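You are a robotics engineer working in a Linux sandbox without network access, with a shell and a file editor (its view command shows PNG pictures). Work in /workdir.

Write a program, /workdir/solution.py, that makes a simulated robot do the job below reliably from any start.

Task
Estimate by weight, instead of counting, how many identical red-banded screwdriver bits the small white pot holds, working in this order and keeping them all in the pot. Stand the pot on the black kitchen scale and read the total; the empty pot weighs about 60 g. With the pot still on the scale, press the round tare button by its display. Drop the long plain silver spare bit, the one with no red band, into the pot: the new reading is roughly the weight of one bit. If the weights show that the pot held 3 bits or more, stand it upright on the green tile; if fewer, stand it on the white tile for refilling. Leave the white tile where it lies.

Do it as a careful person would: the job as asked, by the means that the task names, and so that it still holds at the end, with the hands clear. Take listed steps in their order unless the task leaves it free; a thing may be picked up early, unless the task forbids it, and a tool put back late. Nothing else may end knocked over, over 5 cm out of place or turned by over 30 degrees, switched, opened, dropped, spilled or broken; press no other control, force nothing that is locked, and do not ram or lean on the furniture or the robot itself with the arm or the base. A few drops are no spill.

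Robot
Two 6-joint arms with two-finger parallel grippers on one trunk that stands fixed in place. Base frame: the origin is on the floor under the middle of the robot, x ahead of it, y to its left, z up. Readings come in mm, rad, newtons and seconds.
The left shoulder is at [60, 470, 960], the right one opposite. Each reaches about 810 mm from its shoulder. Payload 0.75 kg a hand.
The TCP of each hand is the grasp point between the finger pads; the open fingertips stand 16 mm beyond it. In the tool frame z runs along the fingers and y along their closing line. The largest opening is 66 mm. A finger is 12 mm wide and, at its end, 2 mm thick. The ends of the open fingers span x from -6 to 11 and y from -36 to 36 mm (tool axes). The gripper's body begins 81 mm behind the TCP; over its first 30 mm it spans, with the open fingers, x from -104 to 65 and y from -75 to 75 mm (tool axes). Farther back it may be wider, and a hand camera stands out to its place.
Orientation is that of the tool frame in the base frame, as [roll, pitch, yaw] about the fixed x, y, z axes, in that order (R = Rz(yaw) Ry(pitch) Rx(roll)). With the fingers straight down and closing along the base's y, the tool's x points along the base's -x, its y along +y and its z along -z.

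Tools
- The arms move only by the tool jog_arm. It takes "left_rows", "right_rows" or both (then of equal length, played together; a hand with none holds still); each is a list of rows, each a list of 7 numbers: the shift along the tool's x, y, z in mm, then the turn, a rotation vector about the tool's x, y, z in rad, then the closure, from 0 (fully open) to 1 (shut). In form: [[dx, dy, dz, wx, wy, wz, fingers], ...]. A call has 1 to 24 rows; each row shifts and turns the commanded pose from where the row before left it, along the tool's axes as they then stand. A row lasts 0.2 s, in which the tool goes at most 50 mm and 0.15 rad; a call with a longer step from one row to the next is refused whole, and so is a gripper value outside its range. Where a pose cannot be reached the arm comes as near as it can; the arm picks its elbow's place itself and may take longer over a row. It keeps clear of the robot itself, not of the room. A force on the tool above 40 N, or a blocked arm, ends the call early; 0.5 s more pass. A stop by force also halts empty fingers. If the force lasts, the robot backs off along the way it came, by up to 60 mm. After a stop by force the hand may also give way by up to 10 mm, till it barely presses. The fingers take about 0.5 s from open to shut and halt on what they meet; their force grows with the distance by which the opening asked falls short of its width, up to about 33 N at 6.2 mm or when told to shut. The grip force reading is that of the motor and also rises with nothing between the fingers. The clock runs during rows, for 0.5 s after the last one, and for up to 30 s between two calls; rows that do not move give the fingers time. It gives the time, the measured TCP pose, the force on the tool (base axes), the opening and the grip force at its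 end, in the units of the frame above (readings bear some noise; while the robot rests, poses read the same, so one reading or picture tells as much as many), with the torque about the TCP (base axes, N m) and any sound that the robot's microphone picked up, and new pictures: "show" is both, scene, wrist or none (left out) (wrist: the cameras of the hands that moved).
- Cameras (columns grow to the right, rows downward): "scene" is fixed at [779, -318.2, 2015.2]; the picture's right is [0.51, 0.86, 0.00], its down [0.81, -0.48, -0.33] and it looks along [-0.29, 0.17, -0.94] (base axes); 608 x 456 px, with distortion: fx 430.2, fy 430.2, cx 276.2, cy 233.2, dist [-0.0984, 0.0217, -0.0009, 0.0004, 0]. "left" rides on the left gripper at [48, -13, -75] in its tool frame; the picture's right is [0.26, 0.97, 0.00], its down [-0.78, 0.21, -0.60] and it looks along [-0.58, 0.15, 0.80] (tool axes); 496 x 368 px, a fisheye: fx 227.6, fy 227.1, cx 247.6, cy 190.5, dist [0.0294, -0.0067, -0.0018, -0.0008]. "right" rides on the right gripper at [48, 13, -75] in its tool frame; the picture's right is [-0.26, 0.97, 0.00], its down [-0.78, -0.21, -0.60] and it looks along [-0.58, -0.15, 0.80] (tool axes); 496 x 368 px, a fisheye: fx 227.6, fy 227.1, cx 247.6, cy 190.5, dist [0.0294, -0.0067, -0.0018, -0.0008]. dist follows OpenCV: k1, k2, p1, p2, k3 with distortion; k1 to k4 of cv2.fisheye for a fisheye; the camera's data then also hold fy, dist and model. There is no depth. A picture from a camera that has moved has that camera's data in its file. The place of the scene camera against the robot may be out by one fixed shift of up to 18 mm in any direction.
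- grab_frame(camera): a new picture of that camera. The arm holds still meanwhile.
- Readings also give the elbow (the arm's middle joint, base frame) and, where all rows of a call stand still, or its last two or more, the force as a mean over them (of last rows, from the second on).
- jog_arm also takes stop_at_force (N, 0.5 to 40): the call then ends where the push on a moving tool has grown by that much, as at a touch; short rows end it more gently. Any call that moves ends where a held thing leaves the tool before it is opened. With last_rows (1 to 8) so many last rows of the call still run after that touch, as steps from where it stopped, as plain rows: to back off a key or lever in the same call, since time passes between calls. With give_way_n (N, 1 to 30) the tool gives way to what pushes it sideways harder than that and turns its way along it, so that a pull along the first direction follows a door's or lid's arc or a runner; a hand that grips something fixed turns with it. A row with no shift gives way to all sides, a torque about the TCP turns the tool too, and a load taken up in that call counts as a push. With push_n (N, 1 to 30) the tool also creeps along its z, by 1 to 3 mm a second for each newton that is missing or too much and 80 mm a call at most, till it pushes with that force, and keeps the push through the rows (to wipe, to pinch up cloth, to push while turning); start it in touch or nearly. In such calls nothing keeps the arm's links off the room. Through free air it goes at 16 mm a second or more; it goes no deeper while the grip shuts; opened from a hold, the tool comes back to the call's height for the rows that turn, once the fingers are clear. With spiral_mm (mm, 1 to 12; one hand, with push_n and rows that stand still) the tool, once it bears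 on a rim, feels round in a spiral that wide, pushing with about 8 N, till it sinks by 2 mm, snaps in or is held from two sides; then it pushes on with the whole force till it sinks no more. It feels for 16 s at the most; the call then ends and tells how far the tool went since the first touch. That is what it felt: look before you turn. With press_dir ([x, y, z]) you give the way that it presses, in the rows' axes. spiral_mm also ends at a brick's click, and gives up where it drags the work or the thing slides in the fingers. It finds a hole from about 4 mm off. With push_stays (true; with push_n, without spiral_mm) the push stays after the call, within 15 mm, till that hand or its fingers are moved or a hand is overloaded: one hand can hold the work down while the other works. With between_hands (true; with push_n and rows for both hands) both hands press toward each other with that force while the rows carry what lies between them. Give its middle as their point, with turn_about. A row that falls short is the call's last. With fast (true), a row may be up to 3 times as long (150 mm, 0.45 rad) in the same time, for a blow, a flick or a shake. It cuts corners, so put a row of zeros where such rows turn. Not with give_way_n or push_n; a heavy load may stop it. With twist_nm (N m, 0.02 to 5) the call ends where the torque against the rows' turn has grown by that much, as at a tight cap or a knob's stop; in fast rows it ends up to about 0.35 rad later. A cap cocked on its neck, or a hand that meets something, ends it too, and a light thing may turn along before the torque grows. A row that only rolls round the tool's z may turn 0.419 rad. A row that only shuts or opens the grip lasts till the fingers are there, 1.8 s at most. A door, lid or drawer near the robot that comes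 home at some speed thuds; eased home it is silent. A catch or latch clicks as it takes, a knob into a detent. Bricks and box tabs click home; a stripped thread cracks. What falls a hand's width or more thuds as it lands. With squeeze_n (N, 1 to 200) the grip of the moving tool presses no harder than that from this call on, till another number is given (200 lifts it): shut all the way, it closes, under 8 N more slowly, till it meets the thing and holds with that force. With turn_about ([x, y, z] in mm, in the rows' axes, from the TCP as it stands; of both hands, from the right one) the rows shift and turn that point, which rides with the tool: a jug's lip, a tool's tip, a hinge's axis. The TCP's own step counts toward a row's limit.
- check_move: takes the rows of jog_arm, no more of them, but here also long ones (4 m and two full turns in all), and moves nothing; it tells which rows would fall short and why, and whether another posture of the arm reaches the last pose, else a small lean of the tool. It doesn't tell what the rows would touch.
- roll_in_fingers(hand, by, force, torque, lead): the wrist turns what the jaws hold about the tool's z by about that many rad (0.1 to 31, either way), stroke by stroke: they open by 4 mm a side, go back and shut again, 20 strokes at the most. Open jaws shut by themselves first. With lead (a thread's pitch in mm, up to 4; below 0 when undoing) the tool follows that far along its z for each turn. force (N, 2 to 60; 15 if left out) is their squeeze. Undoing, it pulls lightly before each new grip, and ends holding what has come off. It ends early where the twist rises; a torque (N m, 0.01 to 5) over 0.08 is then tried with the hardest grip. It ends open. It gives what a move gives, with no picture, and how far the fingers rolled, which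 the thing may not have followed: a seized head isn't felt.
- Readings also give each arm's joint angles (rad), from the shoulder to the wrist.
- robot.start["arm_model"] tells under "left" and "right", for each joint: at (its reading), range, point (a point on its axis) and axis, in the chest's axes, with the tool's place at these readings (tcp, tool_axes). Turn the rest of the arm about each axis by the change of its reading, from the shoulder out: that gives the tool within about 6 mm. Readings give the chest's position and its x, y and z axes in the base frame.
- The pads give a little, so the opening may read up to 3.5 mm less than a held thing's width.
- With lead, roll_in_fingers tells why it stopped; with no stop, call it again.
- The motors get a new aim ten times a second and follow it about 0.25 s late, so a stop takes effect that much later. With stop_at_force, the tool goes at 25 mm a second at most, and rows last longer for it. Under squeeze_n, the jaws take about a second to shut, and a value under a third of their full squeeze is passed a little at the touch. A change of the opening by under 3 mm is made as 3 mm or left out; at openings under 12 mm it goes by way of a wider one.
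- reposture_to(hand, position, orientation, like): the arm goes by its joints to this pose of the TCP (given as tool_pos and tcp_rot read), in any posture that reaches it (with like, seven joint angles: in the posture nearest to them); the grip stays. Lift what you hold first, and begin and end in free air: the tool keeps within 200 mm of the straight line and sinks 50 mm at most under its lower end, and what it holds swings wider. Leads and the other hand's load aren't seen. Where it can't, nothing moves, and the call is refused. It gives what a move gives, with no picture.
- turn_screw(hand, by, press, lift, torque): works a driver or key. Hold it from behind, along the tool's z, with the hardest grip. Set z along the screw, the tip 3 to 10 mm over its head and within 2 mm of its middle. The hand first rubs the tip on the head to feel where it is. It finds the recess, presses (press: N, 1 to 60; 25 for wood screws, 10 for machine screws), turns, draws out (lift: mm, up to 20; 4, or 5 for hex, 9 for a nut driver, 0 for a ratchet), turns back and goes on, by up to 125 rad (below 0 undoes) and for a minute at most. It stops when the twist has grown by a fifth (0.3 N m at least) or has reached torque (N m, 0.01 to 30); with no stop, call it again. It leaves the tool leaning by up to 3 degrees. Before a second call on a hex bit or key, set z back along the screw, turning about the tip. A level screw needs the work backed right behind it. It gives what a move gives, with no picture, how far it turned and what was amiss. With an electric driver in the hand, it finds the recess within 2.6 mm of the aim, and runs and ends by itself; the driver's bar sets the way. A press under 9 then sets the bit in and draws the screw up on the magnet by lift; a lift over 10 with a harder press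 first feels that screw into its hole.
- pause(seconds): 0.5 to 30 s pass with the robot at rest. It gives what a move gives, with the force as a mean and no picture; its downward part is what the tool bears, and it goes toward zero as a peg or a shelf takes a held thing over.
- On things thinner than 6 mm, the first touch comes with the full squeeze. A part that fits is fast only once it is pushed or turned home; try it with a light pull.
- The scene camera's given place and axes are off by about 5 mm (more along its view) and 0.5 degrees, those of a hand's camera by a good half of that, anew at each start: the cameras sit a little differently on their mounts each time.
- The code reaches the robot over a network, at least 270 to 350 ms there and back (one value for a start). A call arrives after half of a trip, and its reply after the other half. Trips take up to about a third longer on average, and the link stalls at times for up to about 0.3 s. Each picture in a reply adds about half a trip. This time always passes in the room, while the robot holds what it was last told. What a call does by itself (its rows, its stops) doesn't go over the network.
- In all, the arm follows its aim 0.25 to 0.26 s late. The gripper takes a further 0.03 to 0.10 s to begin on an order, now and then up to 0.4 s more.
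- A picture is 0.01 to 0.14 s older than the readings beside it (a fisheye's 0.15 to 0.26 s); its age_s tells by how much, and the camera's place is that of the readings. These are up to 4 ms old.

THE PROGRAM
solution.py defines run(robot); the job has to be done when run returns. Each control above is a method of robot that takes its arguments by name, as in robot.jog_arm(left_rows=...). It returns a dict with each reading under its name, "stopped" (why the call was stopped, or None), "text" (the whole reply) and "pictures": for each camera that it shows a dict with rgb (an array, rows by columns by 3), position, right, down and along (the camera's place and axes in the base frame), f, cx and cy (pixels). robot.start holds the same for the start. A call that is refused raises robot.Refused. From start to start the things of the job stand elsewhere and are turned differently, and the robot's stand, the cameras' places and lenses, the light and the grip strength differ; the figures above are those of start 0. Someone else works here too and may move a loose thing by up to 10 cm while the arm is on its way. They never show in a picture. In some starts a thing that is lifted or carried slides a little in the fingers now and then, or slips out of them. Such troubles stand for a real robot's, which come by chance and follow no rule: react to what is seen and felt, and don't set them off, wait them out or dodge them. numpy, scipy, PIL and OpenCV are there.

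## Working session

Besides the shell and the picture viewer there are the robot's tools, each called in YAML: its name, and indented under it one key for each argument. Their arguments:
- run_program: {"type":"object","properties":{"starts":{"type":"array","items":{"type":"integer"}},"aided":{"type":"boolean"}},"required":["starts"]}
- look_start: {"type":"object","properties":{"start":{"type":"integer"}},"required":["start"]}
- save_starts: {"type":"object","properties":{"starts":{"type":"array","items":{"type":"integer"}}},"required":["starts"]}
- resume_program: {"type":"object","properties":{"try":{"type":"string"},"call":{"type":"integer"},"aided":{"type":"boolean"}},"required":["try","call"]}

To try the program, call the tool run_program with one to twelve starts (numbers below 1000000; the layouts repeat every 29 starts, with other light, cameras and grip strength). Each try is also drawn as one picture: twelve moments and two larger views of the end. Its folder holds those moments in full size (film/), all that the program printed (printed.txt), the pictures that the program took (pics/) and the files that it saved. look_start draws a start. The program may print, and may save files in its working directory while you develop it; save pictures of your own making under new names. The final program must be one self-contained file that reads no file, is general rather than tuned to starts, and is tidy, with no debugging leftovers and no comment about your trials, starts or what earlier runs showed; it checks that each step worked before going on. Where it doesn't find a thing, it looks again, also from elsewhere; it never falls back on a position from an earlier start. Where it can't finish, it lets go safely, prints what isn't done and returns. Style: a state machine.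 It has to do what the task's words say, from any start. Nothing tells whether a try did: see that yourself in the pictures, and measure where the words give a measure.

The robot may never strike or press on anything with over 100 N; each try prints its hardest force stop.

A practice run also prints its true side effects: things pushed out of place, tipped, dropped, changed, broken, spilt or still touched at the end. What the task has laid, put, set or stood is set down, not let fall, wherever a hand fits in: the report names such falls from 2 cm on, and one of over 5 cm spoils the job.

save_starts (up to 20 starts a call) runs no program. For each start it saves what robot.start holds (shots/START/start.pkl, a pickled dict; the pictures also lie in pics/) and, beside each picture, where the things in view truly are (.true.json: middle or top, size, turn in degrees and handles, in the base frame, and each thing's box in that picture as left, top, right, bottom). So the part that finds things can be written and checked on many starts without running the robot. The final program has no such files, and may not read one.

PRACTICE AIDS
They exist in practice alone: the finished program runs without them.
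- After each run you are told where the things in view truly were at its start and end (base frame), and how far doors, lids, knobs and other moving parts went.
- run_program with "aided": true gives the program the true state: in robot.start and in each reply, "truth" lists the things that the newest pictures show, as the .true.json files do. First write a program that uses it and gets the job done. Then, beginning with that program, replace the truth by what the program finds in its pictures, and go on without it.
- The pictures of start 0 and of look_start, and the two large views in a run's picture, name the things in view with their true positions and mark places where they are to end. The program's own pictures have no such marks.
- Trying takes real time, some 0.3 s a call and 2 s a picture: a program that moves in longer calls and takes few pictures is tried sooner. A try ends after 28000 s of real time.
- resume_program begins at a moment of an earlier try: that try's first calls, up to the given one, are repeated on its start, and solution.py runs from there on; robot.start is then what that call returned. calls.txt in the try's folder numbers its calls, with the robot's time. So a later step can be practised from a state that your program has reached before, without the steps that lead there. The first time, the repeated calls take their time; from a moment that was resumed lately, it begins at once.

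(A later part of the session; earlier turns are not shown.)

View /tmp/m0.png

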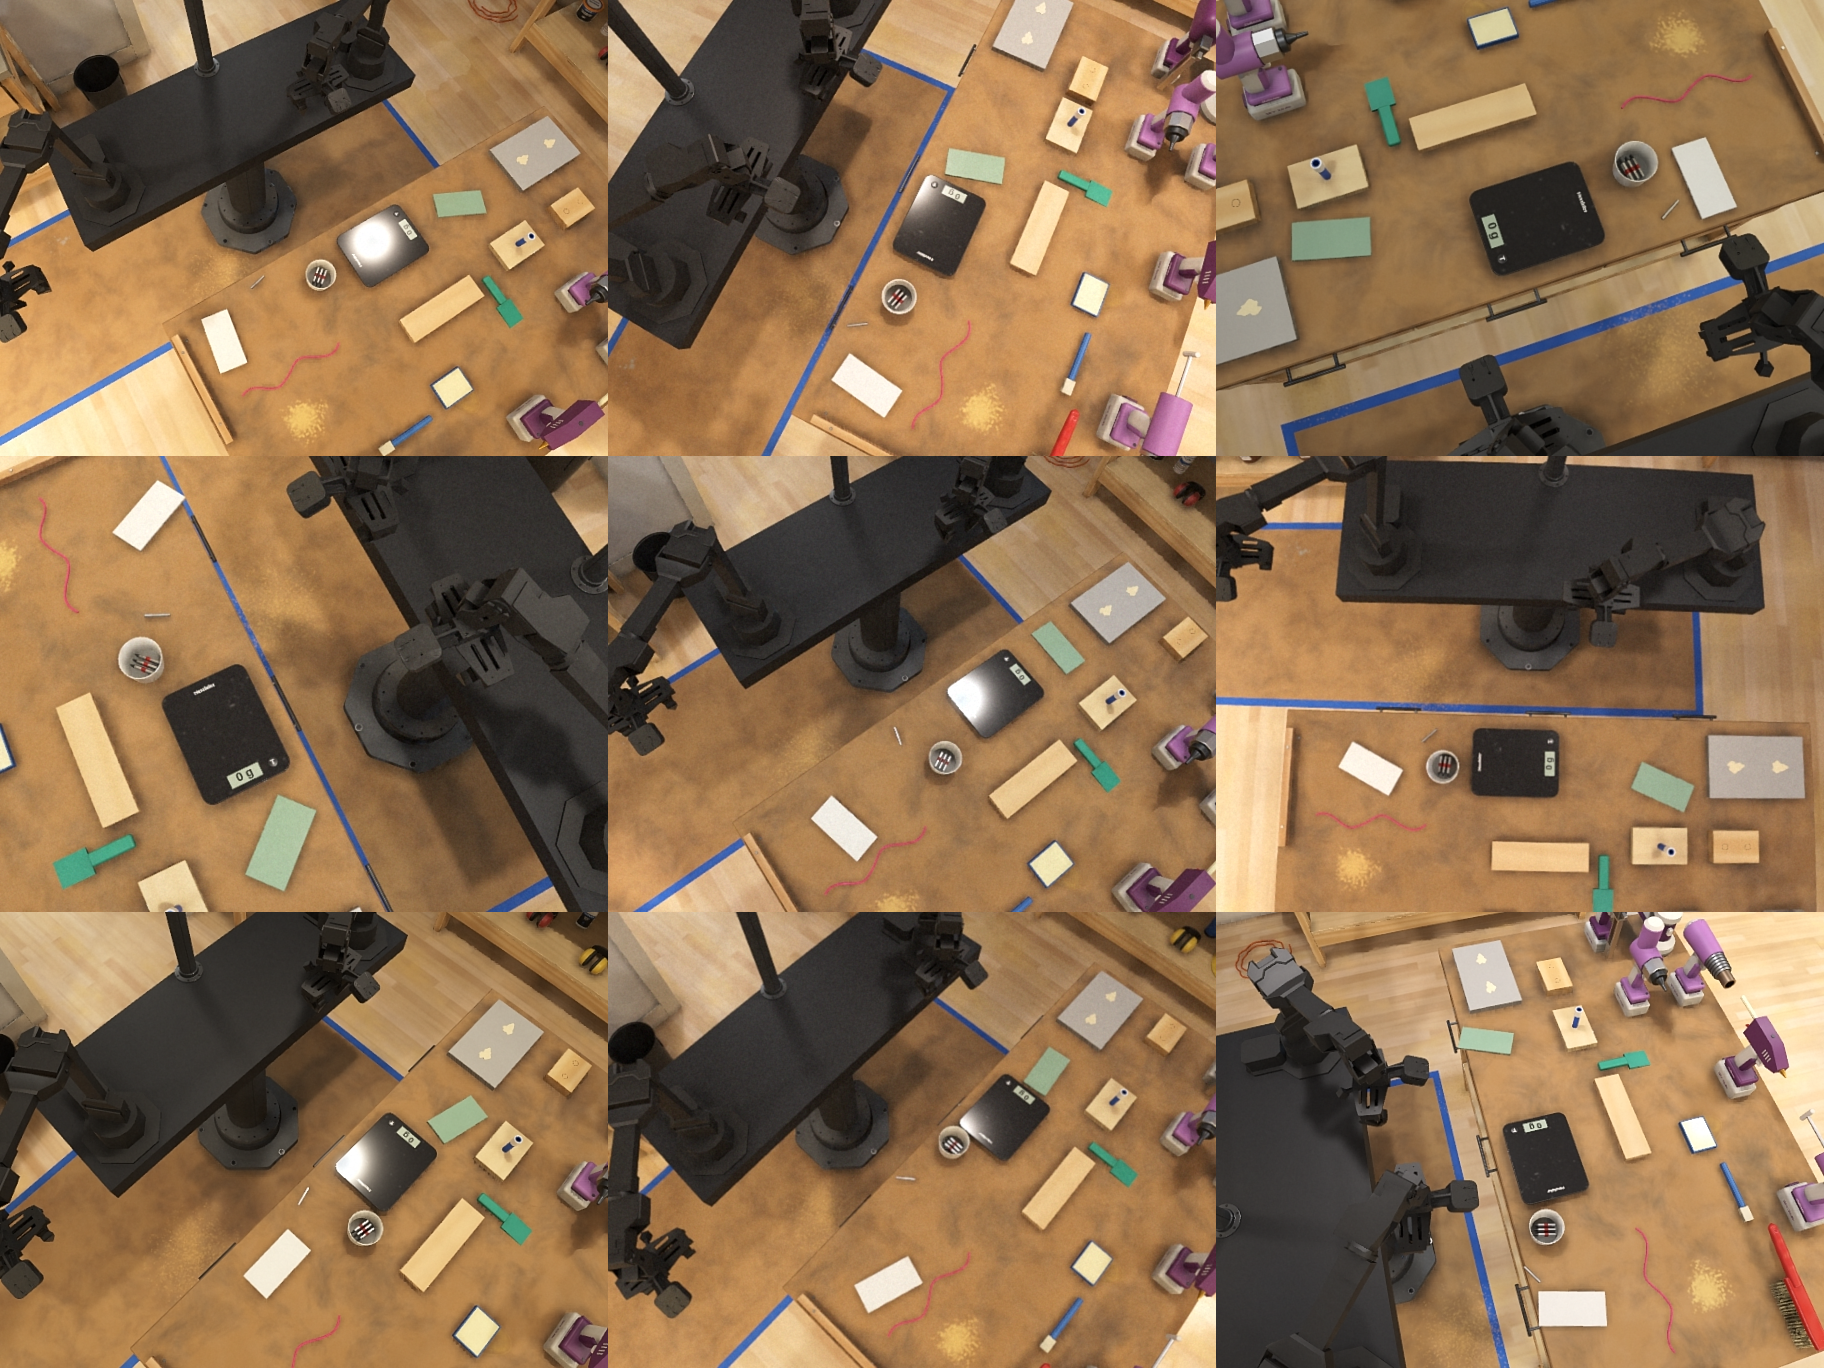

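View /tmp/m9.png

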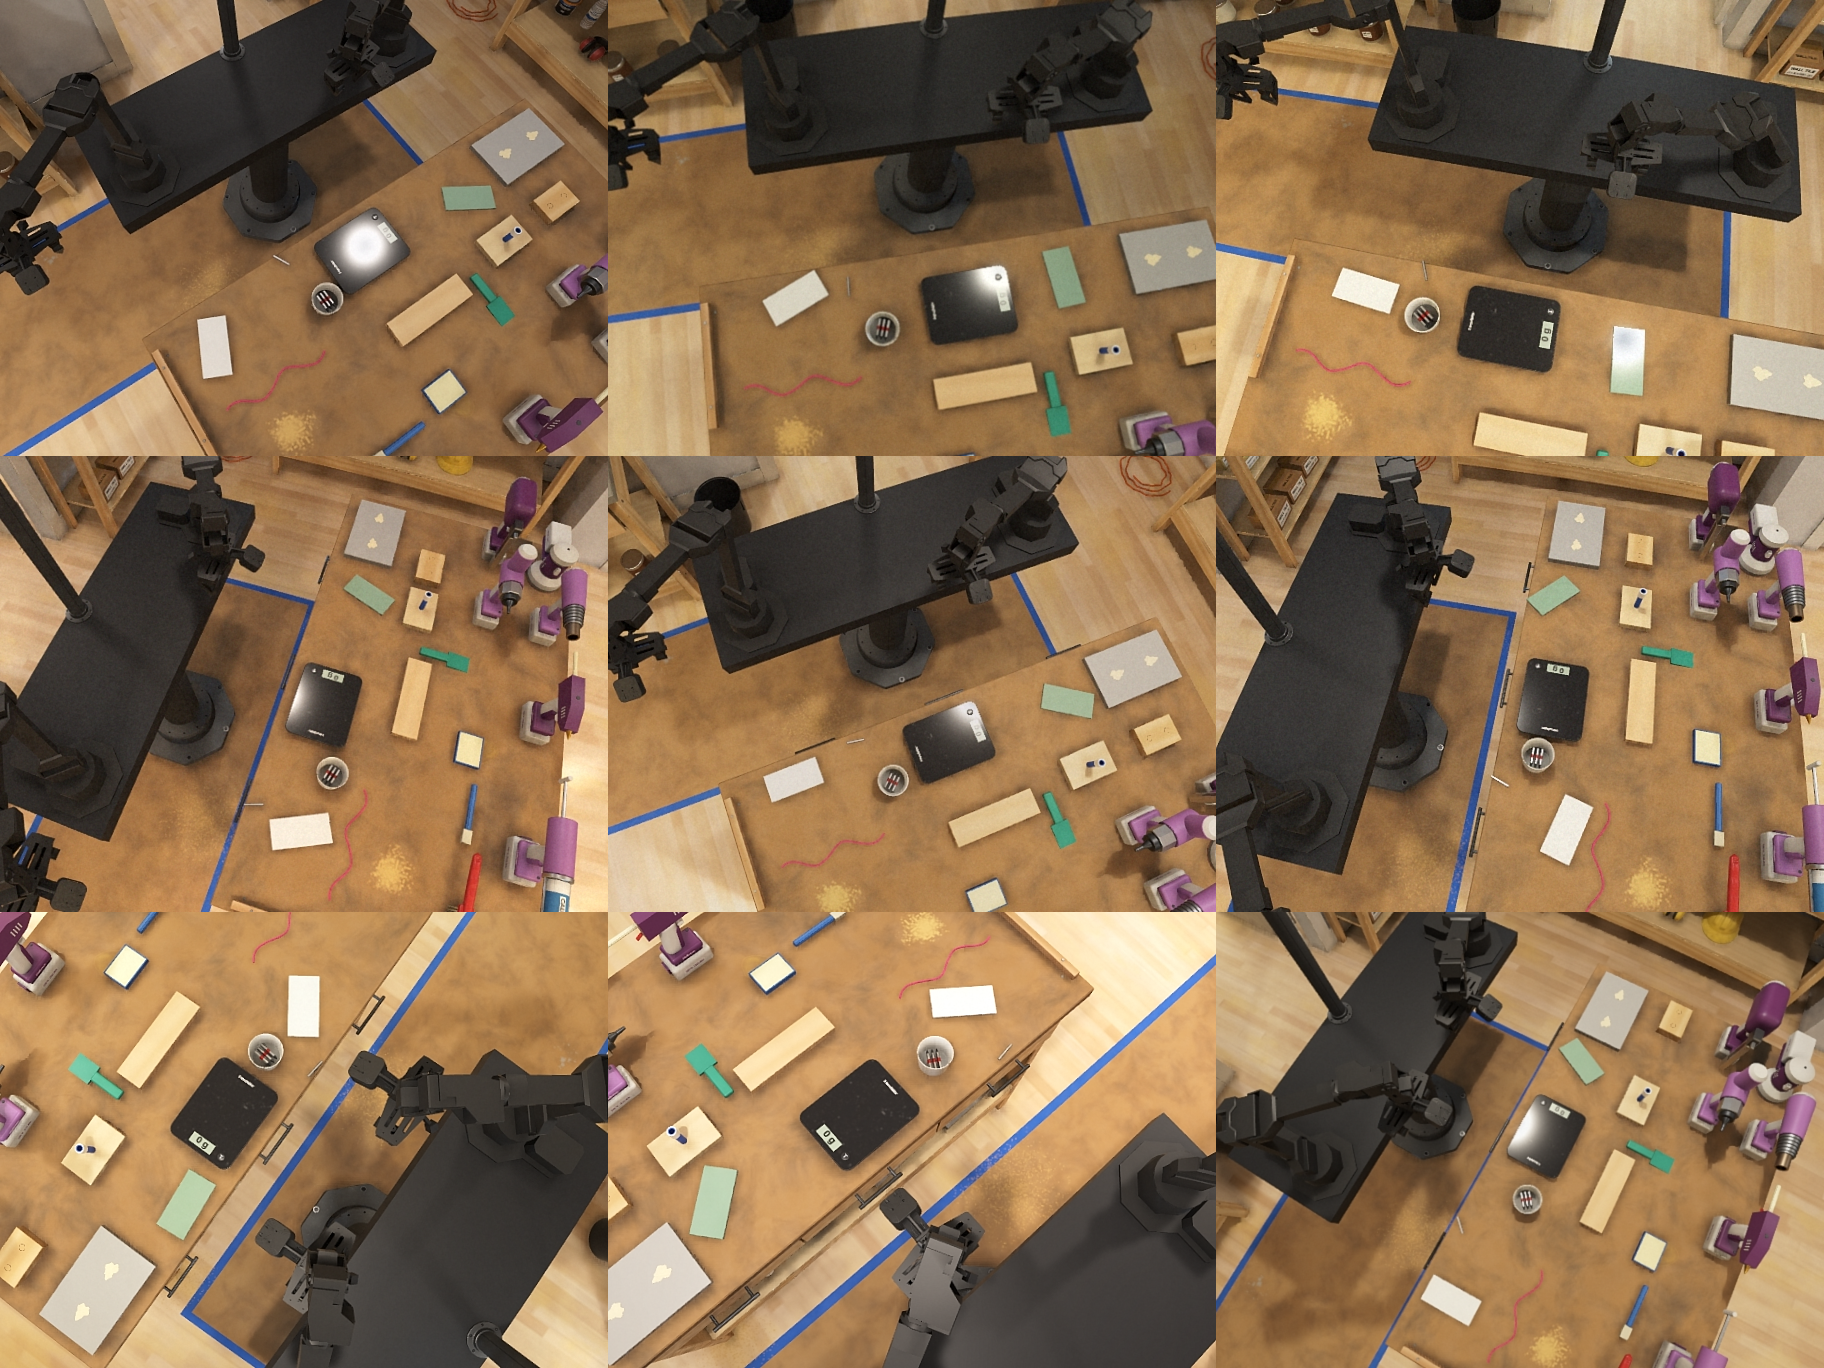

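View /tmp/m18.png

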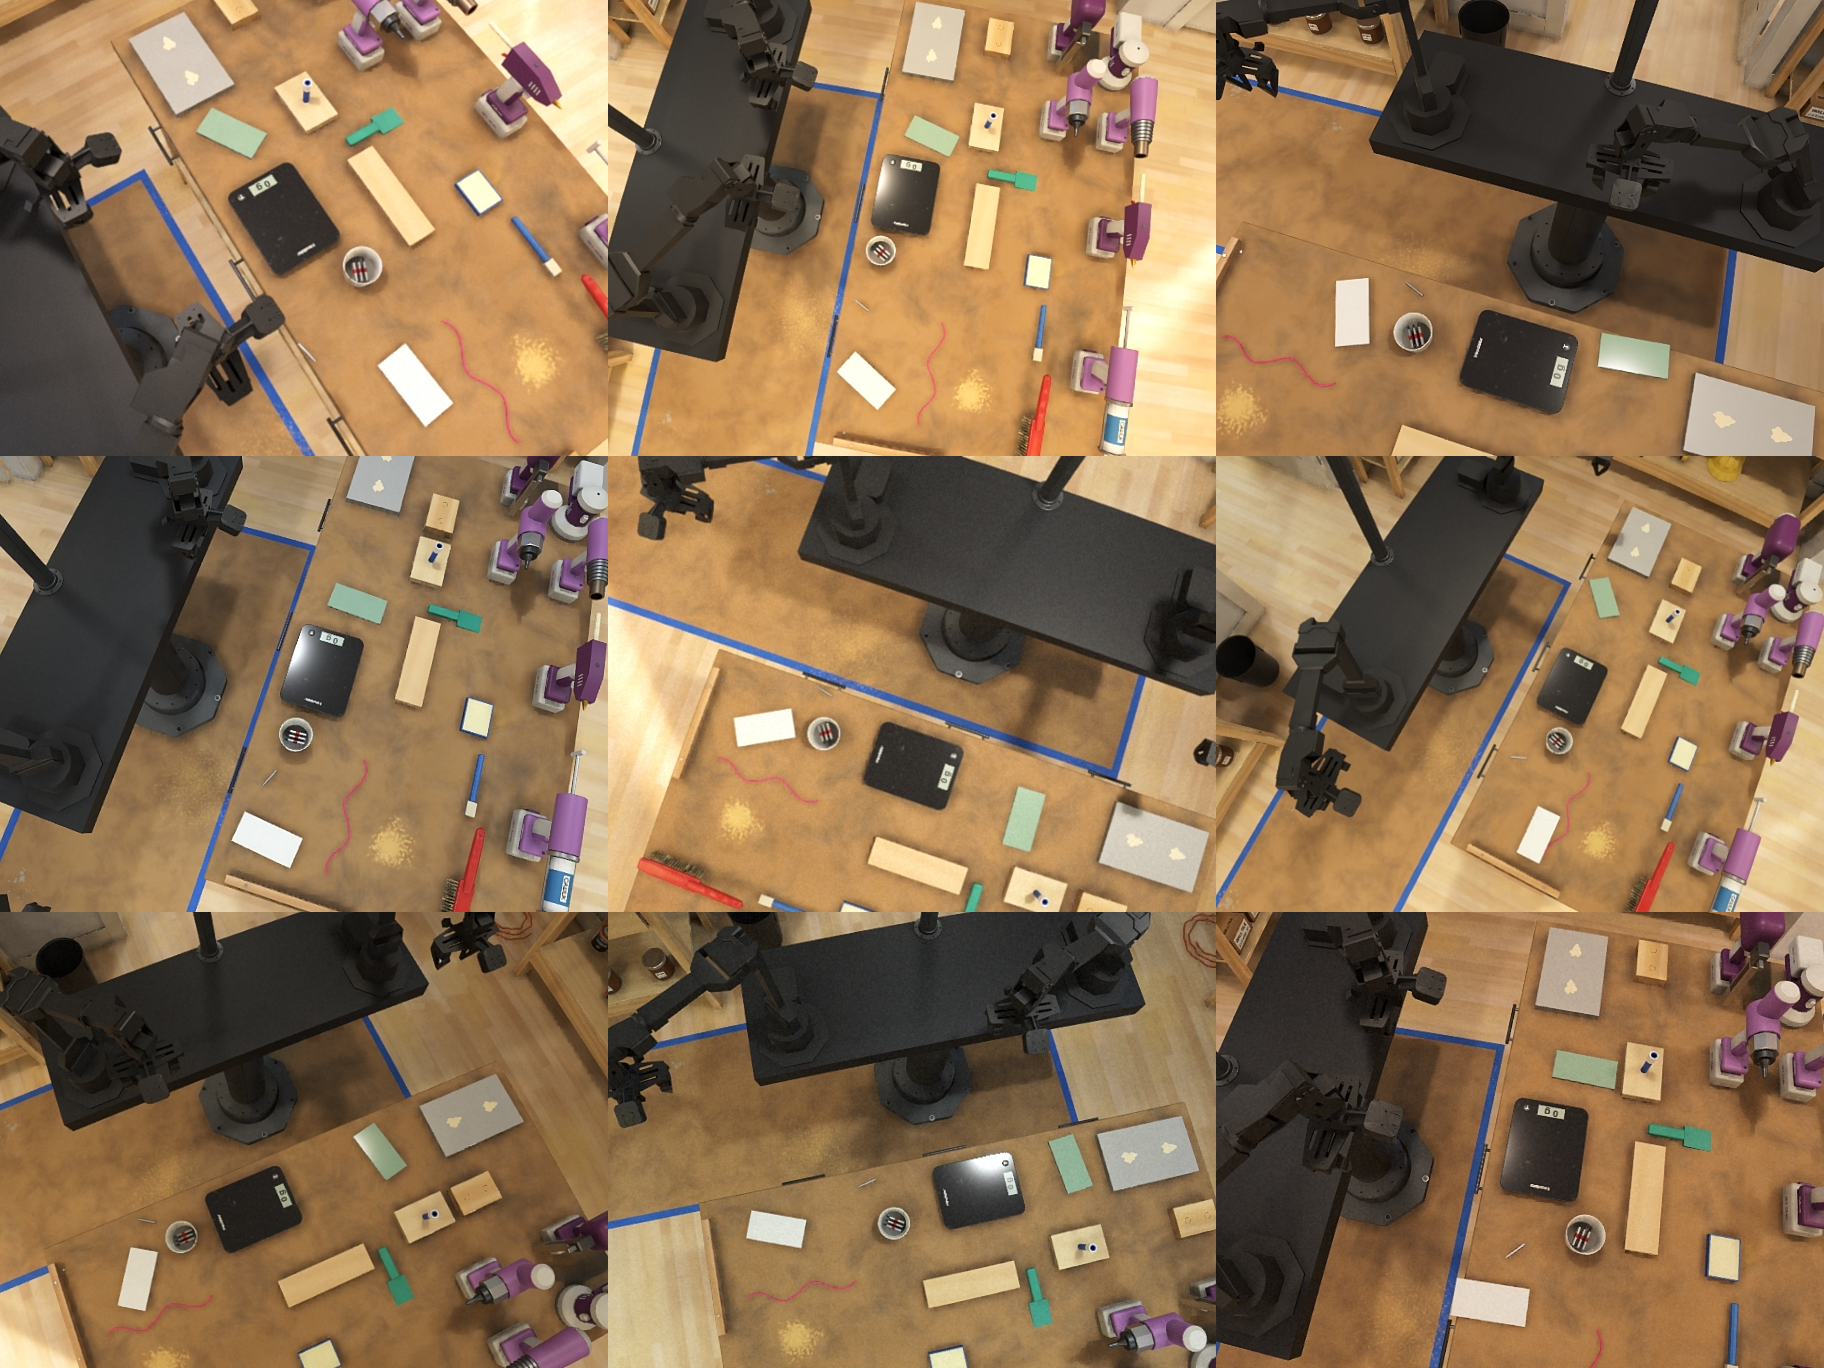

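```bash
cd /workdir; cat > geo.py <<'E'
import numpy as np, cv2, json, pickle
def project(cam,P):
    P=np.asarray(P,float); sh=P.shape[:-1]
    d=P.reshape(-1,3)-np.asarray(cam['position'])
    x=d@np.asarray(cam['right']); y=d@np.asarray(cam['down']); z=d@np.asarray(cam['along'])
    k=np.asarray(cam['dist'])
    if cam['model']=='fisheye':
        r=np.hypot(x,y)+1e-9; th=np.arctan2(r,z); t2=th*th
        td=th*(1+t2*(k[0]+t2*(k[1]+t2*(k[2]+t2*k[3]))))
        u=td*x/r; v=td*y/r
    else:
        a=x/z;b=y/z;r2=a*a+b*b; g=1+r2*(k[0]+r2*(k[1]+r2*k[4]))
        u=a*g+2*k[2]*a*b+k[3]*(r2+2*a*a); v=b*g+k[2]*(r2+2*b*b)+2*k[3]*a*b
    return np.stack([cam['f']*u+cam['cx'],cam['fy']*v+cam['cy']],-1).reshape(sh+(2,))
def ortho(cam,x0,x1,y0,y1,z,res):
    # rows: x decreasing (far at the top), cols: y decreasing (left at the left)
    xs=np.arange(x1,x0,-res); ys=np.arange(y1,y0,-res)
    X,Y=np.meshgrid(xs,ys,indexing='ij')
    uv=project(cam,np.stack([X,Y,np.full_like(X,z)],-1)).astype(np.float32)
    return cv2.remap(cam['rgb'],uv[...,0],uv[...,1],cv2.INTER_CUBIC)
def load(s):
    d=pickle.load(open(f'/workdir/shots/{s}/start.pkl','rb'))
    T={}
    for c in ('left','right','scene'):
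        for t in json.load(open(f'/workdir/shots/{s}/pics/000_{c}.true.json'))['things']:
            T[t['name']]=t
    return d,T
E
python3 - <<'E'
import sys; sys.path.insert(0,'/workdir')
from geo import *
from PIL import Image
ims=[]
for s in range(29):
    d,T=load(s)
    c=T['glue pot']['centre']
    ims.append(ortho(d['pictures']['scene'],c[0]-60,c[0]+60,c[1]-60,c[1]+60,885,0.6))
    print(s,T['glue pot']['size'],T['long driver bit']['size'],T.get('driver bit',{}).get('size'),T.get('kitchen scale pan'))
ims.append(ims[0]*0)
Image.fromarray(np.vstack([np.hstack(ims[i:i+6]) for i in range(0,30,6)])).save('/tmp/pots.png')
d,T=load(3)
Image.fromarray(ortho(d['pictures']['scene'],450,800,-600,350,870,0.6)).save('/tmp/o3.png')
E
```

```text
0 [80.0, 78.0, 50.0] [50.0, 7.0, 6.0] [41.0, 7.0, 6.0] {'name': 'kitchen scale pan', 'top': [620.0, 115.0, 878.0], 'size': [146.0, 140.0], 'yaw': 180.0}
1 [80.0, 78.0, 50.0] [50.0, 7.0, 6.0] [41.0, 7.0, 6.0] {'name': 'kitchen scale pan', 'top': [620.0, -54.0, 878.0], 'size': [146.0, 140.0], 'yaw': 180.0}
2 [80.0, 78.0, 50.0] [50.0, 7.0, 6.0] [41.0, 7.0, 6.0] {'name': 'kitchen scale pan', 'top': [620.0, -150.0, 878.0], 'size': [146.0, 140.0], 'yaw': 180.0}
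3 [80.0, 78.0, 50.0] [50.0, 7.0, 6.0] None {'name': 'kitchen scale pan', 'top': [620.0, -41.0, 878.0], 'size': [146.0, 140.0], 'yaw': -180.0}
4 [80.0, 78.0, 50.0] [50.0, 7.0, 6.0] None {'name': 'kitchen scale pan', 'top': [620.0, -78.0, 878.0], 'size': [146.0, 140.0], 'yaw': 180.0}
5 [80.0, 78.0, 50.0] [50.0, 7.0, 6.0] None {'name': 'kitchen scale pan', 'top': [620.0, -115.0, 878.0], 'size': [146.0, 140.0], 'yaw': -180.0}
6 [80.0, 78.0, 50.0] [50.0, 7.0, 6.0] None {'name': 'kitchen scale pan', 'top': [620.0, -83.0, 878.0], 'size': [146.0, 140.0], 'yaw': -180.0}
7 [80.0, 78.0, 50.0] [50.0, 7.0, 6.0] [41.0, 7.0, 6.0] {'name': 'kitchen scale pan', 'top': [620.0, 114.0, 878.0], 'size': [146.0, 140.0], 'yaw': 180.0}
8 [80.0, 78.0, 50.0] [50.0, 7.0, 6.0] [41.0, 7.0, 6.0] {'name': 'kitchen scale pan', 'top': [620.0, -60.0, 878.0], 'size': [146.0, 140.0], 'yaw': -180.0}
9 [80.0, 78.0, 50.0] [50.0, 7.0, 6.0] None {'name': 'kitchen scale pan', 'top': [620.0, -98.0, 878.0], 'size': [146.0, 140.0], 'yaw': 180.0}
10 [80.0, 78.0, 50.0] [50.0, 7.0, 6.0] None {'name': 'kitchen scale pan', 'top': [654.0, -98.0, 878.0], 'size': [146.0, 140.0], 'yaw': 180.0}
11 [80.0, 78.0, 50.0] [50.0, 7.0, 6.0] None {'name': 'kitchen scale pan', 'top': [620.0, -137.0, 878.0], 'size': [146.0, 140.0], 'yaw': -180.0}
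12 [80.0, 78.0, 50.0] [50.0, 7.0, 6.0] None {'name': 'kitchen scale pan', 'top': [620.0, -93.0, 878.0], 'size': [146.0, 140.0], 'yaw': 180.0}
13 [80.0, 78.0, 50.0] [50.0, 7.0, 6.0] None {'name': 'kitchen scale pan', 'top': [620.0, -84.0, 878.0], 'size': [146.0, 140.0], 'yaw': 180.0}
14 [80.0, 78.0, 50.0] [50.0, 7.0, 6.0] None {'name': 'kitchen scale pan', 'top': [620.0, -88.0, 878.0], 'size': [146.0, 140.0], 'yaw': 180.0}
15 [80.0, 78.0, 50.0] [50.0, 7.0, 6.0] [41.0, 7.0, 6.0] {'name': 'kitchen scale pan', 'top': [620.0, -97.0, 878.0], 'size': [146.0, 140.0], 'yaw': 180.0}
16 [80.0, 78.0, 50.0] [50.0, 7.0, 6.0] None {'name': 'kitchen scale pan', 'top': [620.0, -78.0, 878.0], 'size': [146.0, 140.0], 'yaw': -180.0}
17 [80.0, 78.0, 50.0] [50.0, 7.0, 6.0] [41.0, 7.0, 6.0] {'name': 'kitchen scale pan', 'top': [620.0, -85.0, 878.0], 'size': [146.0, 140.0], 'yaw': 180.0}
18 [80.0, 78.0, 50.0] [50.0, 7.0, 6.0] [41.0, 7.0, 6.0] {'name': 'kitchen scale pan', 'top': [620.0, -67.0, 878.0], 'size': [146.0, 140.0], 'yaw': 180.0}
19 [80.0, 78.0, 50.0] [50.0, 7.0, 6.0] [41.0, 7.0, 6.0] {'name': 'kitchen scale pan', 'top': [620.0, -48.0, 878.0], 'size': [146.0, 140.0], 'yaw': 180.0}
20 [80.0, 78.0, 50.0] [50.0, 7.0, 6.0] None {'name': 'kitchen scale pan', 'top': [620.0, -80.0, 878.0], 'size': [146.0, 140.0], 'yaw': 180.0}
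21 [80.0, 78.0, 50.0] [50.0, 7.0, 6.0] None {'name': 'kitchen scale pan', 'top': [620.0, -47.0, 878.0], 'size': [146.0, 140.0], 'yaw': -180.0}
22 [80.0, 78.0, 50.0] [50.0, 7.0, 6.0] None {'name': 'kitchen scale pan', 'top': [620.0, -138.0, 878.0], 'size': [146.0, 140.0], 'yaw': 180.0}
23 [80.0, 78.0, 50.0] [50.0, 7.0, 6.0] None {'name': 'kitchen scale pan', 'top': [620.0, -160.0, 878.0], 'size': [146.0, 140.0], 'yaw': -180.0}
24 [80.0, 78.0, 50.0] [50.0, 7.0, 6.0] [41.0, 7.0, 6.0] {'name': 'kitchen scale pan', 'top': [620.0, -204.0, 878.0], 'size': [146.0, 140.0], 'yaw': 180.0}
25 [80.0, 78.0, 50.0] [50.0, 7.0, 6.0] None {'name': 'kitchen scale pan', 'top': [620.0, -74.0, 878.0], 'size': [146.0, 140.0], 'yaw': 180.0}
26 [80.0, 78.0, 50.0] [50.0, 7.0, 6.0] None {'name': 'kitchen scale pan', 'top': [620.0, -81.0, 878.0], 'size': [146.0, 140.0], 'yaw': 180.0}
27 [80.0, 78.0, 50.0] [50.0, 7.0, 6.0] [41.0, 7.0, 6.0] {'name': 'kitchen scale pan', 'top': [620.0, -146.0, 878.0], 'size': [146.0, 140.0], 'yaw': 180.0}
28 [80.0, 78.0, 50.0] [50.0, 7.0, 6.0] [41.0, 7.0, 6.0] {'name': 'kitchen scale pan', 'top': [620.0, -74.0, 878.0], 'size': [146.0, 140.0], 'yaw': -180.0}
```

View /tmp/pots.png

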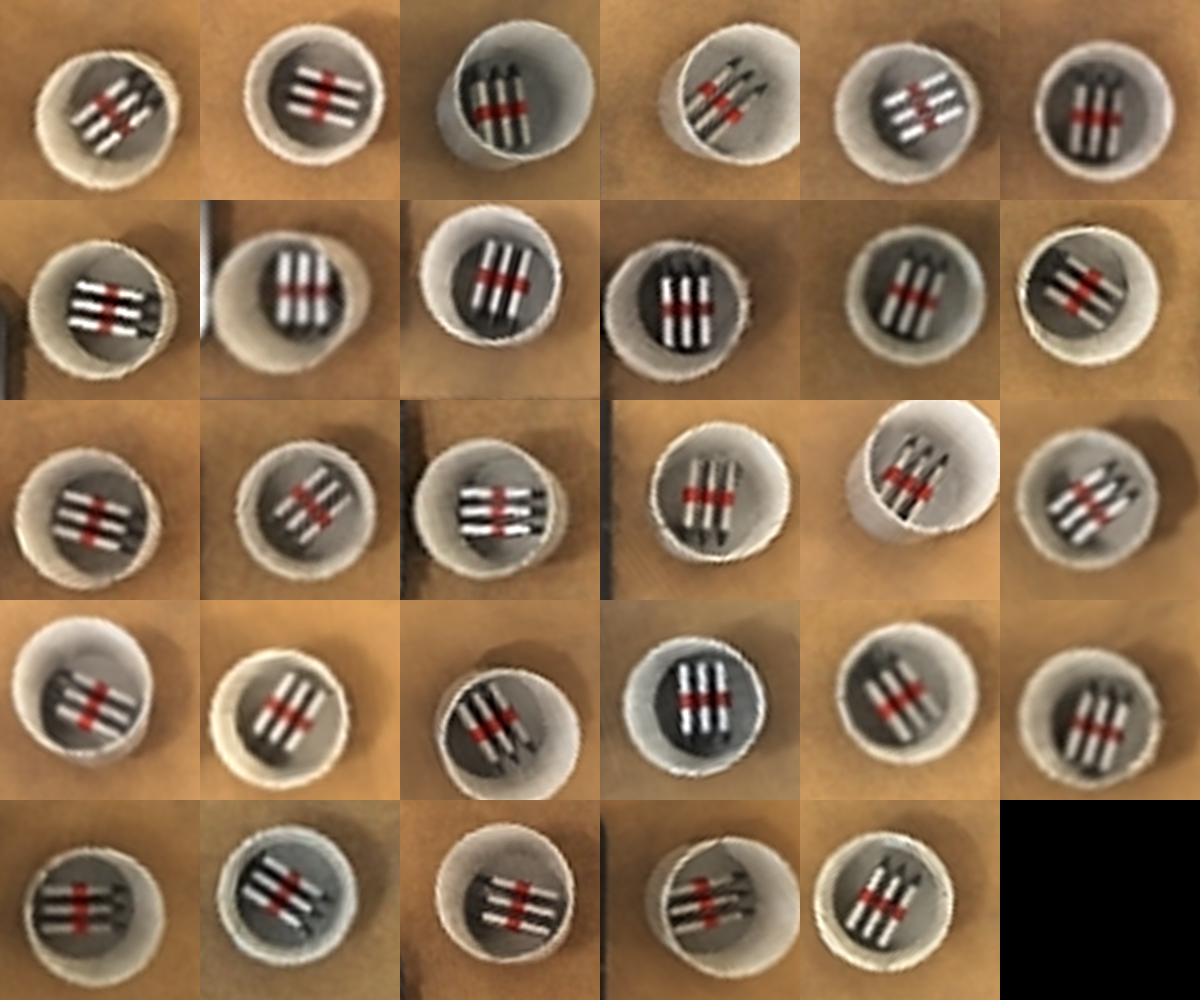

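View /tmp/o3.png

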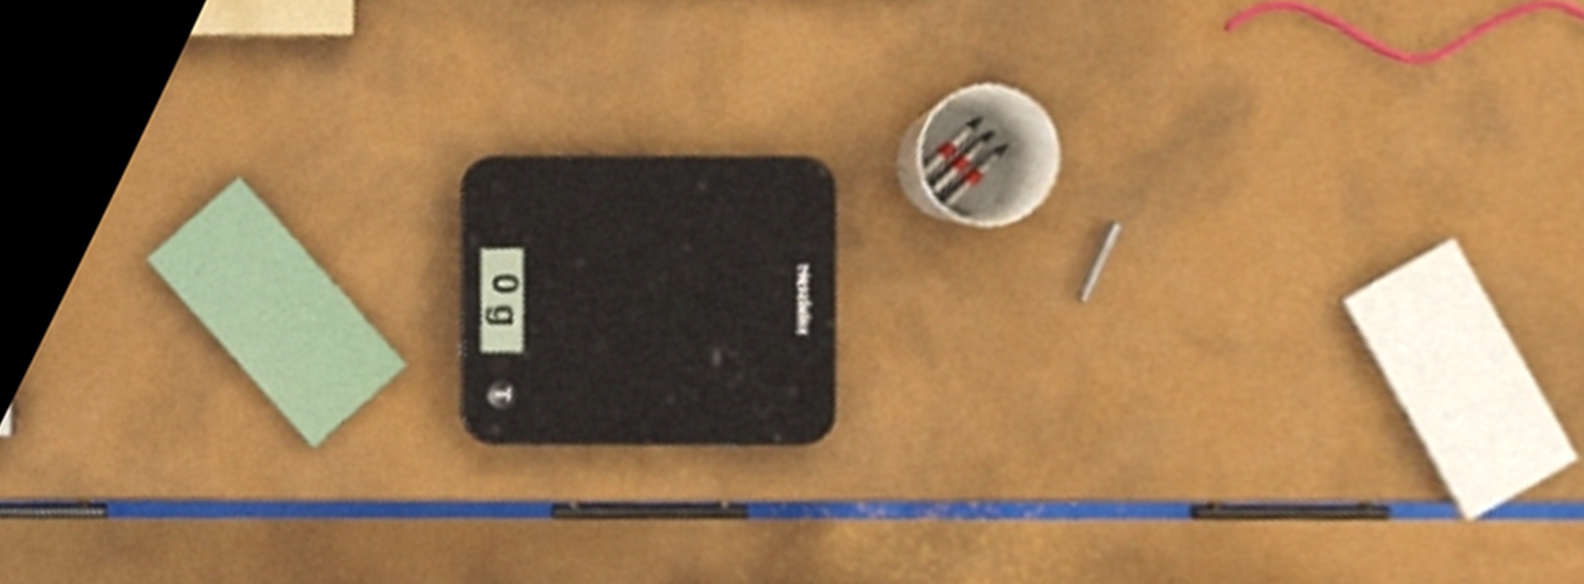

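```bash
mkdir -p /workdir/dev; cd /workdir; cat > dev/exp1.py <<'E'
import numpy as np, pickle, os, time
from scipy.spatial.transform import Rotation as Rot
LOG=[]
def pose(r,h): return np.array(r[h+'_tool_pos'],float), Rot.from_euler('xyz',r[h+'_tcp_rot']).as_matrix()
def tool(az,t,roll=0):
    R0=np.diag([-1.,1,-1])
    return Rot.from_euler('z',az,degrees=True).as_matrix()@Rot.from_euler('y',-t,degrees=True).as_matrix()@R0@Rot.from_euler('z',roll,degrees=True).as_matrix()
def run(robot):
    print(os.getcwd(), os.path.exists('/workdir/geo.py'), [m for m in dir(robot) if not m.startswith('_')])
    cmd={h:pose(robot.start,h) for h in ('left','right')}
    def show(tag,r,h):
        p,R=pose(r,h)
        print(tag,'t=%.1f'%r['clock'],'err',np.round(p-cmd[h][0],1),np.round(Rot.from_matrix(R@cmd[h][1].T).as_rotvec(degrees=True),1),'F',r[h+'_contact_force'],'w',r[h+'_width'],r[h+'_grasp_force'],'q',r[h+'_joint angles'],r['stopped'])
        LOG.append((tag,h,cmd[h],r))
    def go(h,p,R,g=0,tag='',**kw):
        p=np.array(p,float); p0,R0=cmd[h]
        rv=Rot.from_matrix(R0.T@R).as_rotvec()
        n=int(max(1,np.ceil(np.linalg.norm(p-p0)/30),np.ceil(np.linalg.norm(rv)/0.12)))
        rows=[];Rk=R0
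        for i in range(n):
            rows.append([*(Rk.T@(p-p0)/n),*(rv/n),g]); Rk=Rk@Rot.from_rotvec(rv/n).as_matrix()
        rows=[[float(x) for x in r] for r in rows]
        r=robot.jog_arm(**{h+'_rows':rows},**kw); cmd[h]=(p,R); show(tag,r,h); return r
    for i in range(3):
        r=robot.jog_arm(right_rows=[[0,0,0,0,0,0,0]]*2); show('zero',r,'right')
    print(r['text']); print(r.keys())
    print(robot.check_move(right_rows=[[-400,0,0,0,0,0,0]]))
    h='right'
    r=go(h,[450,-330,1050],tool(20,0),tag='look1',show='both')
    for i in range(2):
        r=robot.jog_arm(right_rows=[[0,0,0,0,0,0,0]]*2); show('zero',r,'right')
    r=go(h,[520,-290,980],tool(20,0),tag='look2',show='wrist')
    r=go(h,[590,-280,960],tool(20,25),tag='look3',show='wrist')
    r=go(h,[610,-280,950],tool(20,45),g=0.55,tag='look4',show='both')
    for d in ([0,0,3],[0,0,3],[0,0,3],[0,0,-3],[0,0,-3],[0,0,-3],[0,3,0],[0,3,0],[0,3,0],[0,-3,0],[0,-3,0],[0,-3,0],[3,0,0],[3,0,0],[3,0,0],[-3,0,0],[-3,0,0],[-3,0,0]):
        r=go(h,cmd[h][0]+d,cmd[h][1],g=0.55,tag='step%s'%d)
    r=go(h,[610,-280,1000],tool(20,45),g=0.55,tag='up')
    r=go(h,[500,-150,1020],tool(37,10),tag='scale1',show='wrist')
    r=go(h,[550,-100,990],tool(37,25),tag='scale2',show='wrist')
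    r=go(h,[610,-60,960],tool(37,45),tag='scale3',show='both')
    r=go(h,[610,-60,930],tool(37,50),g=1,tag='scale4',show='wrist')
    r=go(h,[450,-330,1050],tool(20,0),tag='back')
    h='left'
    r=go(h,[480,130,1020],tool(-39,0),tag='L1',show='wrist')
    r=go(h,[520,100,970],tool(-39,10),tag='L2',show='wrist')
    r=go(h,[560,55,930],tool(-39,30),g=1,tag='L3',show='both')
    r=go(h,[560,55,905],tool(-39,30),g=1,tag='L4',show='wrist')
    r=go(h,[560,55,960],tool(-39,30),g=0,tag='L5')
    r=go(h,[630,150,950],tool(-30,40),g=0,tag='L6',show='wrist')
    r=go(h,[400,300,1100],tool(-30,0),g=0,tag='L7')
    pickle.dump(LOG,open('log.pkl','wb'))
E
cp dev/exp1.py solution.py
```

```text
(no output)
```

run_program:
  starts: [1]
  aided: true

```text
start 1: the program ran to its end; ended at 60 s after 41 calls; force stops 0; side effects: none; picture: runs/003_start1/film.png
truly, at the start (base frame, mm): glue pot middle [607.0, -244.0, 885.0], turned 74.0 degrees; kitchen scale pan top [620.0, -54.0, 878.0], turned 180.0 degrees; kitchen scale tare button middle [565.0, 50.0, 879.0], slid to -0.0 (shut 0.0, open 2.0); long driver bit middle [547.0, -345.0, 863.0], turned -147.0 degrees; green subway tile middle [638.0, 149.0, 864.0], turned -164.0 degrees; white subway tile middle [630.0, -460.0, 864.0], turned -8.0 degrees; driver bit middle [595.0, -245.0, 873.0], turned 74.0 degrees; kitchen scale middle [620.0, -36.0, 869.0], turned 180.0 degrees; driver bit middle [606.0, -248.0, 873.0], turned 74.0 degrees; driver bit middle [616.0, -251.0, 873.0], turned 74.0 degrees
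truly, at the end (base frame, mm): glue pot middle [607.0, -244.0, 885.0], turned 74.0 degrees; kitchen scale pan top [620.0, -55.0, 878.0], turned -180.0 degrees; kitchen scale tare button middle [565.0, 49.0, 879.0], slid to -0.0 (shut 0.0, open 2.0); long driver bit middle [547.0, -345.0, 863.0], turned -147.0 degrees; green subway tile middle [638.0, 149.0, 864.0], turned -164.0 degrees; white subway tile middle [630.0, -460.0, 864.0], turned -8.0 degrees; driver bit middle [595.0, -245.0, 873.0], turned 74.0 degrees; driver bit middle [606.0, -248.0, 873.0], turned 74.0 degrees; driver bit middle [616.0, -251.0, 873.0], turned 74.0 degrees; pink string line middle [780.0, -359.0, 862.0]; kitchen scale middle [620.0, -37.0, 869.0], turned -180.0 degrees; trim bench right drawer middle [681.0, -327.0, 719.0], slid to 0.0 (shut 0.0, open 360.0)
truly, parts that move: kitchen scale tare button slides from 0 (shut) to 2 (open) mm: -0 at the start, -0 to 1.9 on the way, -0 at the end; trim bench right drawer slides from 0 (shut) to 360 (open) mm: 0 at the start, 0 to 0 on the way, 0 at the end; trim bench middle drawer slides from 0 (shut) to 360 (open) mm: 0 at the start, 0 to 0 on the way, 0 at the end
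one
step[3, 0, 0] t=30.3 err [-2.5  2.  -4.2] [0.1 1.  0.3] F [-13.5, -2.7, -1.5] w 30.0 0.1 q [0.326, 0.405, 0.0, 1.588, 0.066, 0.379, -0.077] None
step[3, 0, 0] t=31.3 err [-2.9  2.6 -0.7] [0.2 0.7 0.3] F [-14.9, -3.8, -1.4] w 30.0 0.0 q [0.325, 0.408, 0.0, 1.574, 0.066, 0.384, -0.079] None
step[-3, 0, 0] t=32.4 err [-0.2  2.1 -1.8] [0.2 0.8 0.3] F [6.2, 3.3, 3.2] w 30.0 0.0 q [0.325, 0.408, 0.0, 1.576, 0.068, 0.386, -0.079] None
step[-3, 0, 0] t=33.5 err [ 0.2  1.4 -6.3] [-0.   1.3  0.2] F [10.0, 2.2, 2.0] w 30.0 0.0 q [0.325, 0.408, 0.0, 1.587, 0.066, 0.382, -0.079] None
step[-3, 0, 0] t=34.5 err [  0.6   0.1 -11.1] [-0.1  1.7  0.1] F [13.3, 3.6, 1.0] w 30.0 0.0 q [0.325, 0.408, 0.0, 1.6, 0.065, 0.377, -0.075] None
up t=35.8 err [ -0.7   0.5 -22.7] [-0.4  2.5  0.2] F [-0.2, -1.0, -8.8] w 30.0 0.0 q [0.325, 0.363, 0.0, 1.529, 0.052, 0.51, -0.061] None
scale1 t=37.9 err [ 1.5 -2.4  1.1] [ 0.3 -0.3 -0.2] F [-17.6, -13.1, -7.5] w 66.0 0.0 q [0.621, 0.56, 0.0, 0.894, 0.005, 1.508, -0.021] None
scale2 t=39.6 err [-0.5 -2.1  1.2] [-0.2  0.5 -0.1] F [-14.9, -12.1, -2.6] w 66.0 0.1 q [0.644, 0.654, 0.0, 0.88, 0.002, 1.182, 0.0] None
scale3 t=41.2 err [-1.9  0.8  5. ] [-0.1  0.3 -0.2] F [2.9, 2.1, 6.3] w 66.0 0.1 q [0.642, 0.742, 0.0, 0.942, 0.0, 0.679, 0.0] None
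scale4 t=42.6 err [-0.5  1.8 -1.6] [-0.3  0.7 -0. ] F [5.0, 6.0, 3.7] w 0.0 20.0 q [0.642, 0.742, 0.0, 1.105, 0.007, 0.435, -0.007] None
back t=46.1 err [  2.9   2.5 -13.5] [ 0.1  1.8 -0.1] F [2.4, 1.7, -6.2] w 65.8 0.1 q [0.342, 0.22, 0.0, 1.363, 0.01, 1.588, -0.005] None
L1 t=48.7 err [-1.7  0.   3.4] [-0.6 -0.2  0.1] F [-25.0, 19.3, -12.3] w 66.0 0.1 q [0.681, 0.763, 0.0, 0.515, 0.007, 1.857, 0.002] None
L2 t=50.4 err [-1.6 -1.4  9.1] [-0.8 -0.1 -0.1] F [2.8, -3.4, 6.9] w 66.0 0.1 q [0.677, 0.806, 0.0, 0.595, 0.01, 1.557, -0.005] None
L3 t=52.1 err [ -0.1   2.  -23.2] [ 1.2  2.1 -0. ] F [26.6, -21.8, -0.4] w 0.0 19.7 q [0.689, 0.812, 0.0, 0.892, 0.002, 0.958, 0.009] None
L4 t=53.5 err [-0.1  1.3 -5.8] [0.3 0.9 0. ] F [19.1, -14.3, 6.5] w 0.0 19.8 q [0.691, 0.799, 0.0, 0.949, 0.0, 0.885, 0.012] None
L5 t=55.0 err [ -2.4   1.9 -27.9] [ 1.4  2.2 -0. ] F [-0.5, 2.0, -9.5] w 65.8 0.0 q [0.693, 0.792, 0.0, 0.84, 0.002, 1.031, 0.012] None
L6 t=56.7 err [ -2.2  -1.6 -24.5] [ 0.7  2.7 -0. ] F [25.7, -15.2, -0.4] w 65.8 0.0 q [0.51, 0.702, 0.0, 1.093, 0.028, 0.698, -0.024] None
L7 t=59.9 err [ 5.2 -1.8 -8. ] [-0.7  0.9  0.1] F [15.1, -7.5, 4.4] w 65.8 0.1 q [0.452, 0.101, 0.0, 1.337, 0.017, 1.71, -0.068] None
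```

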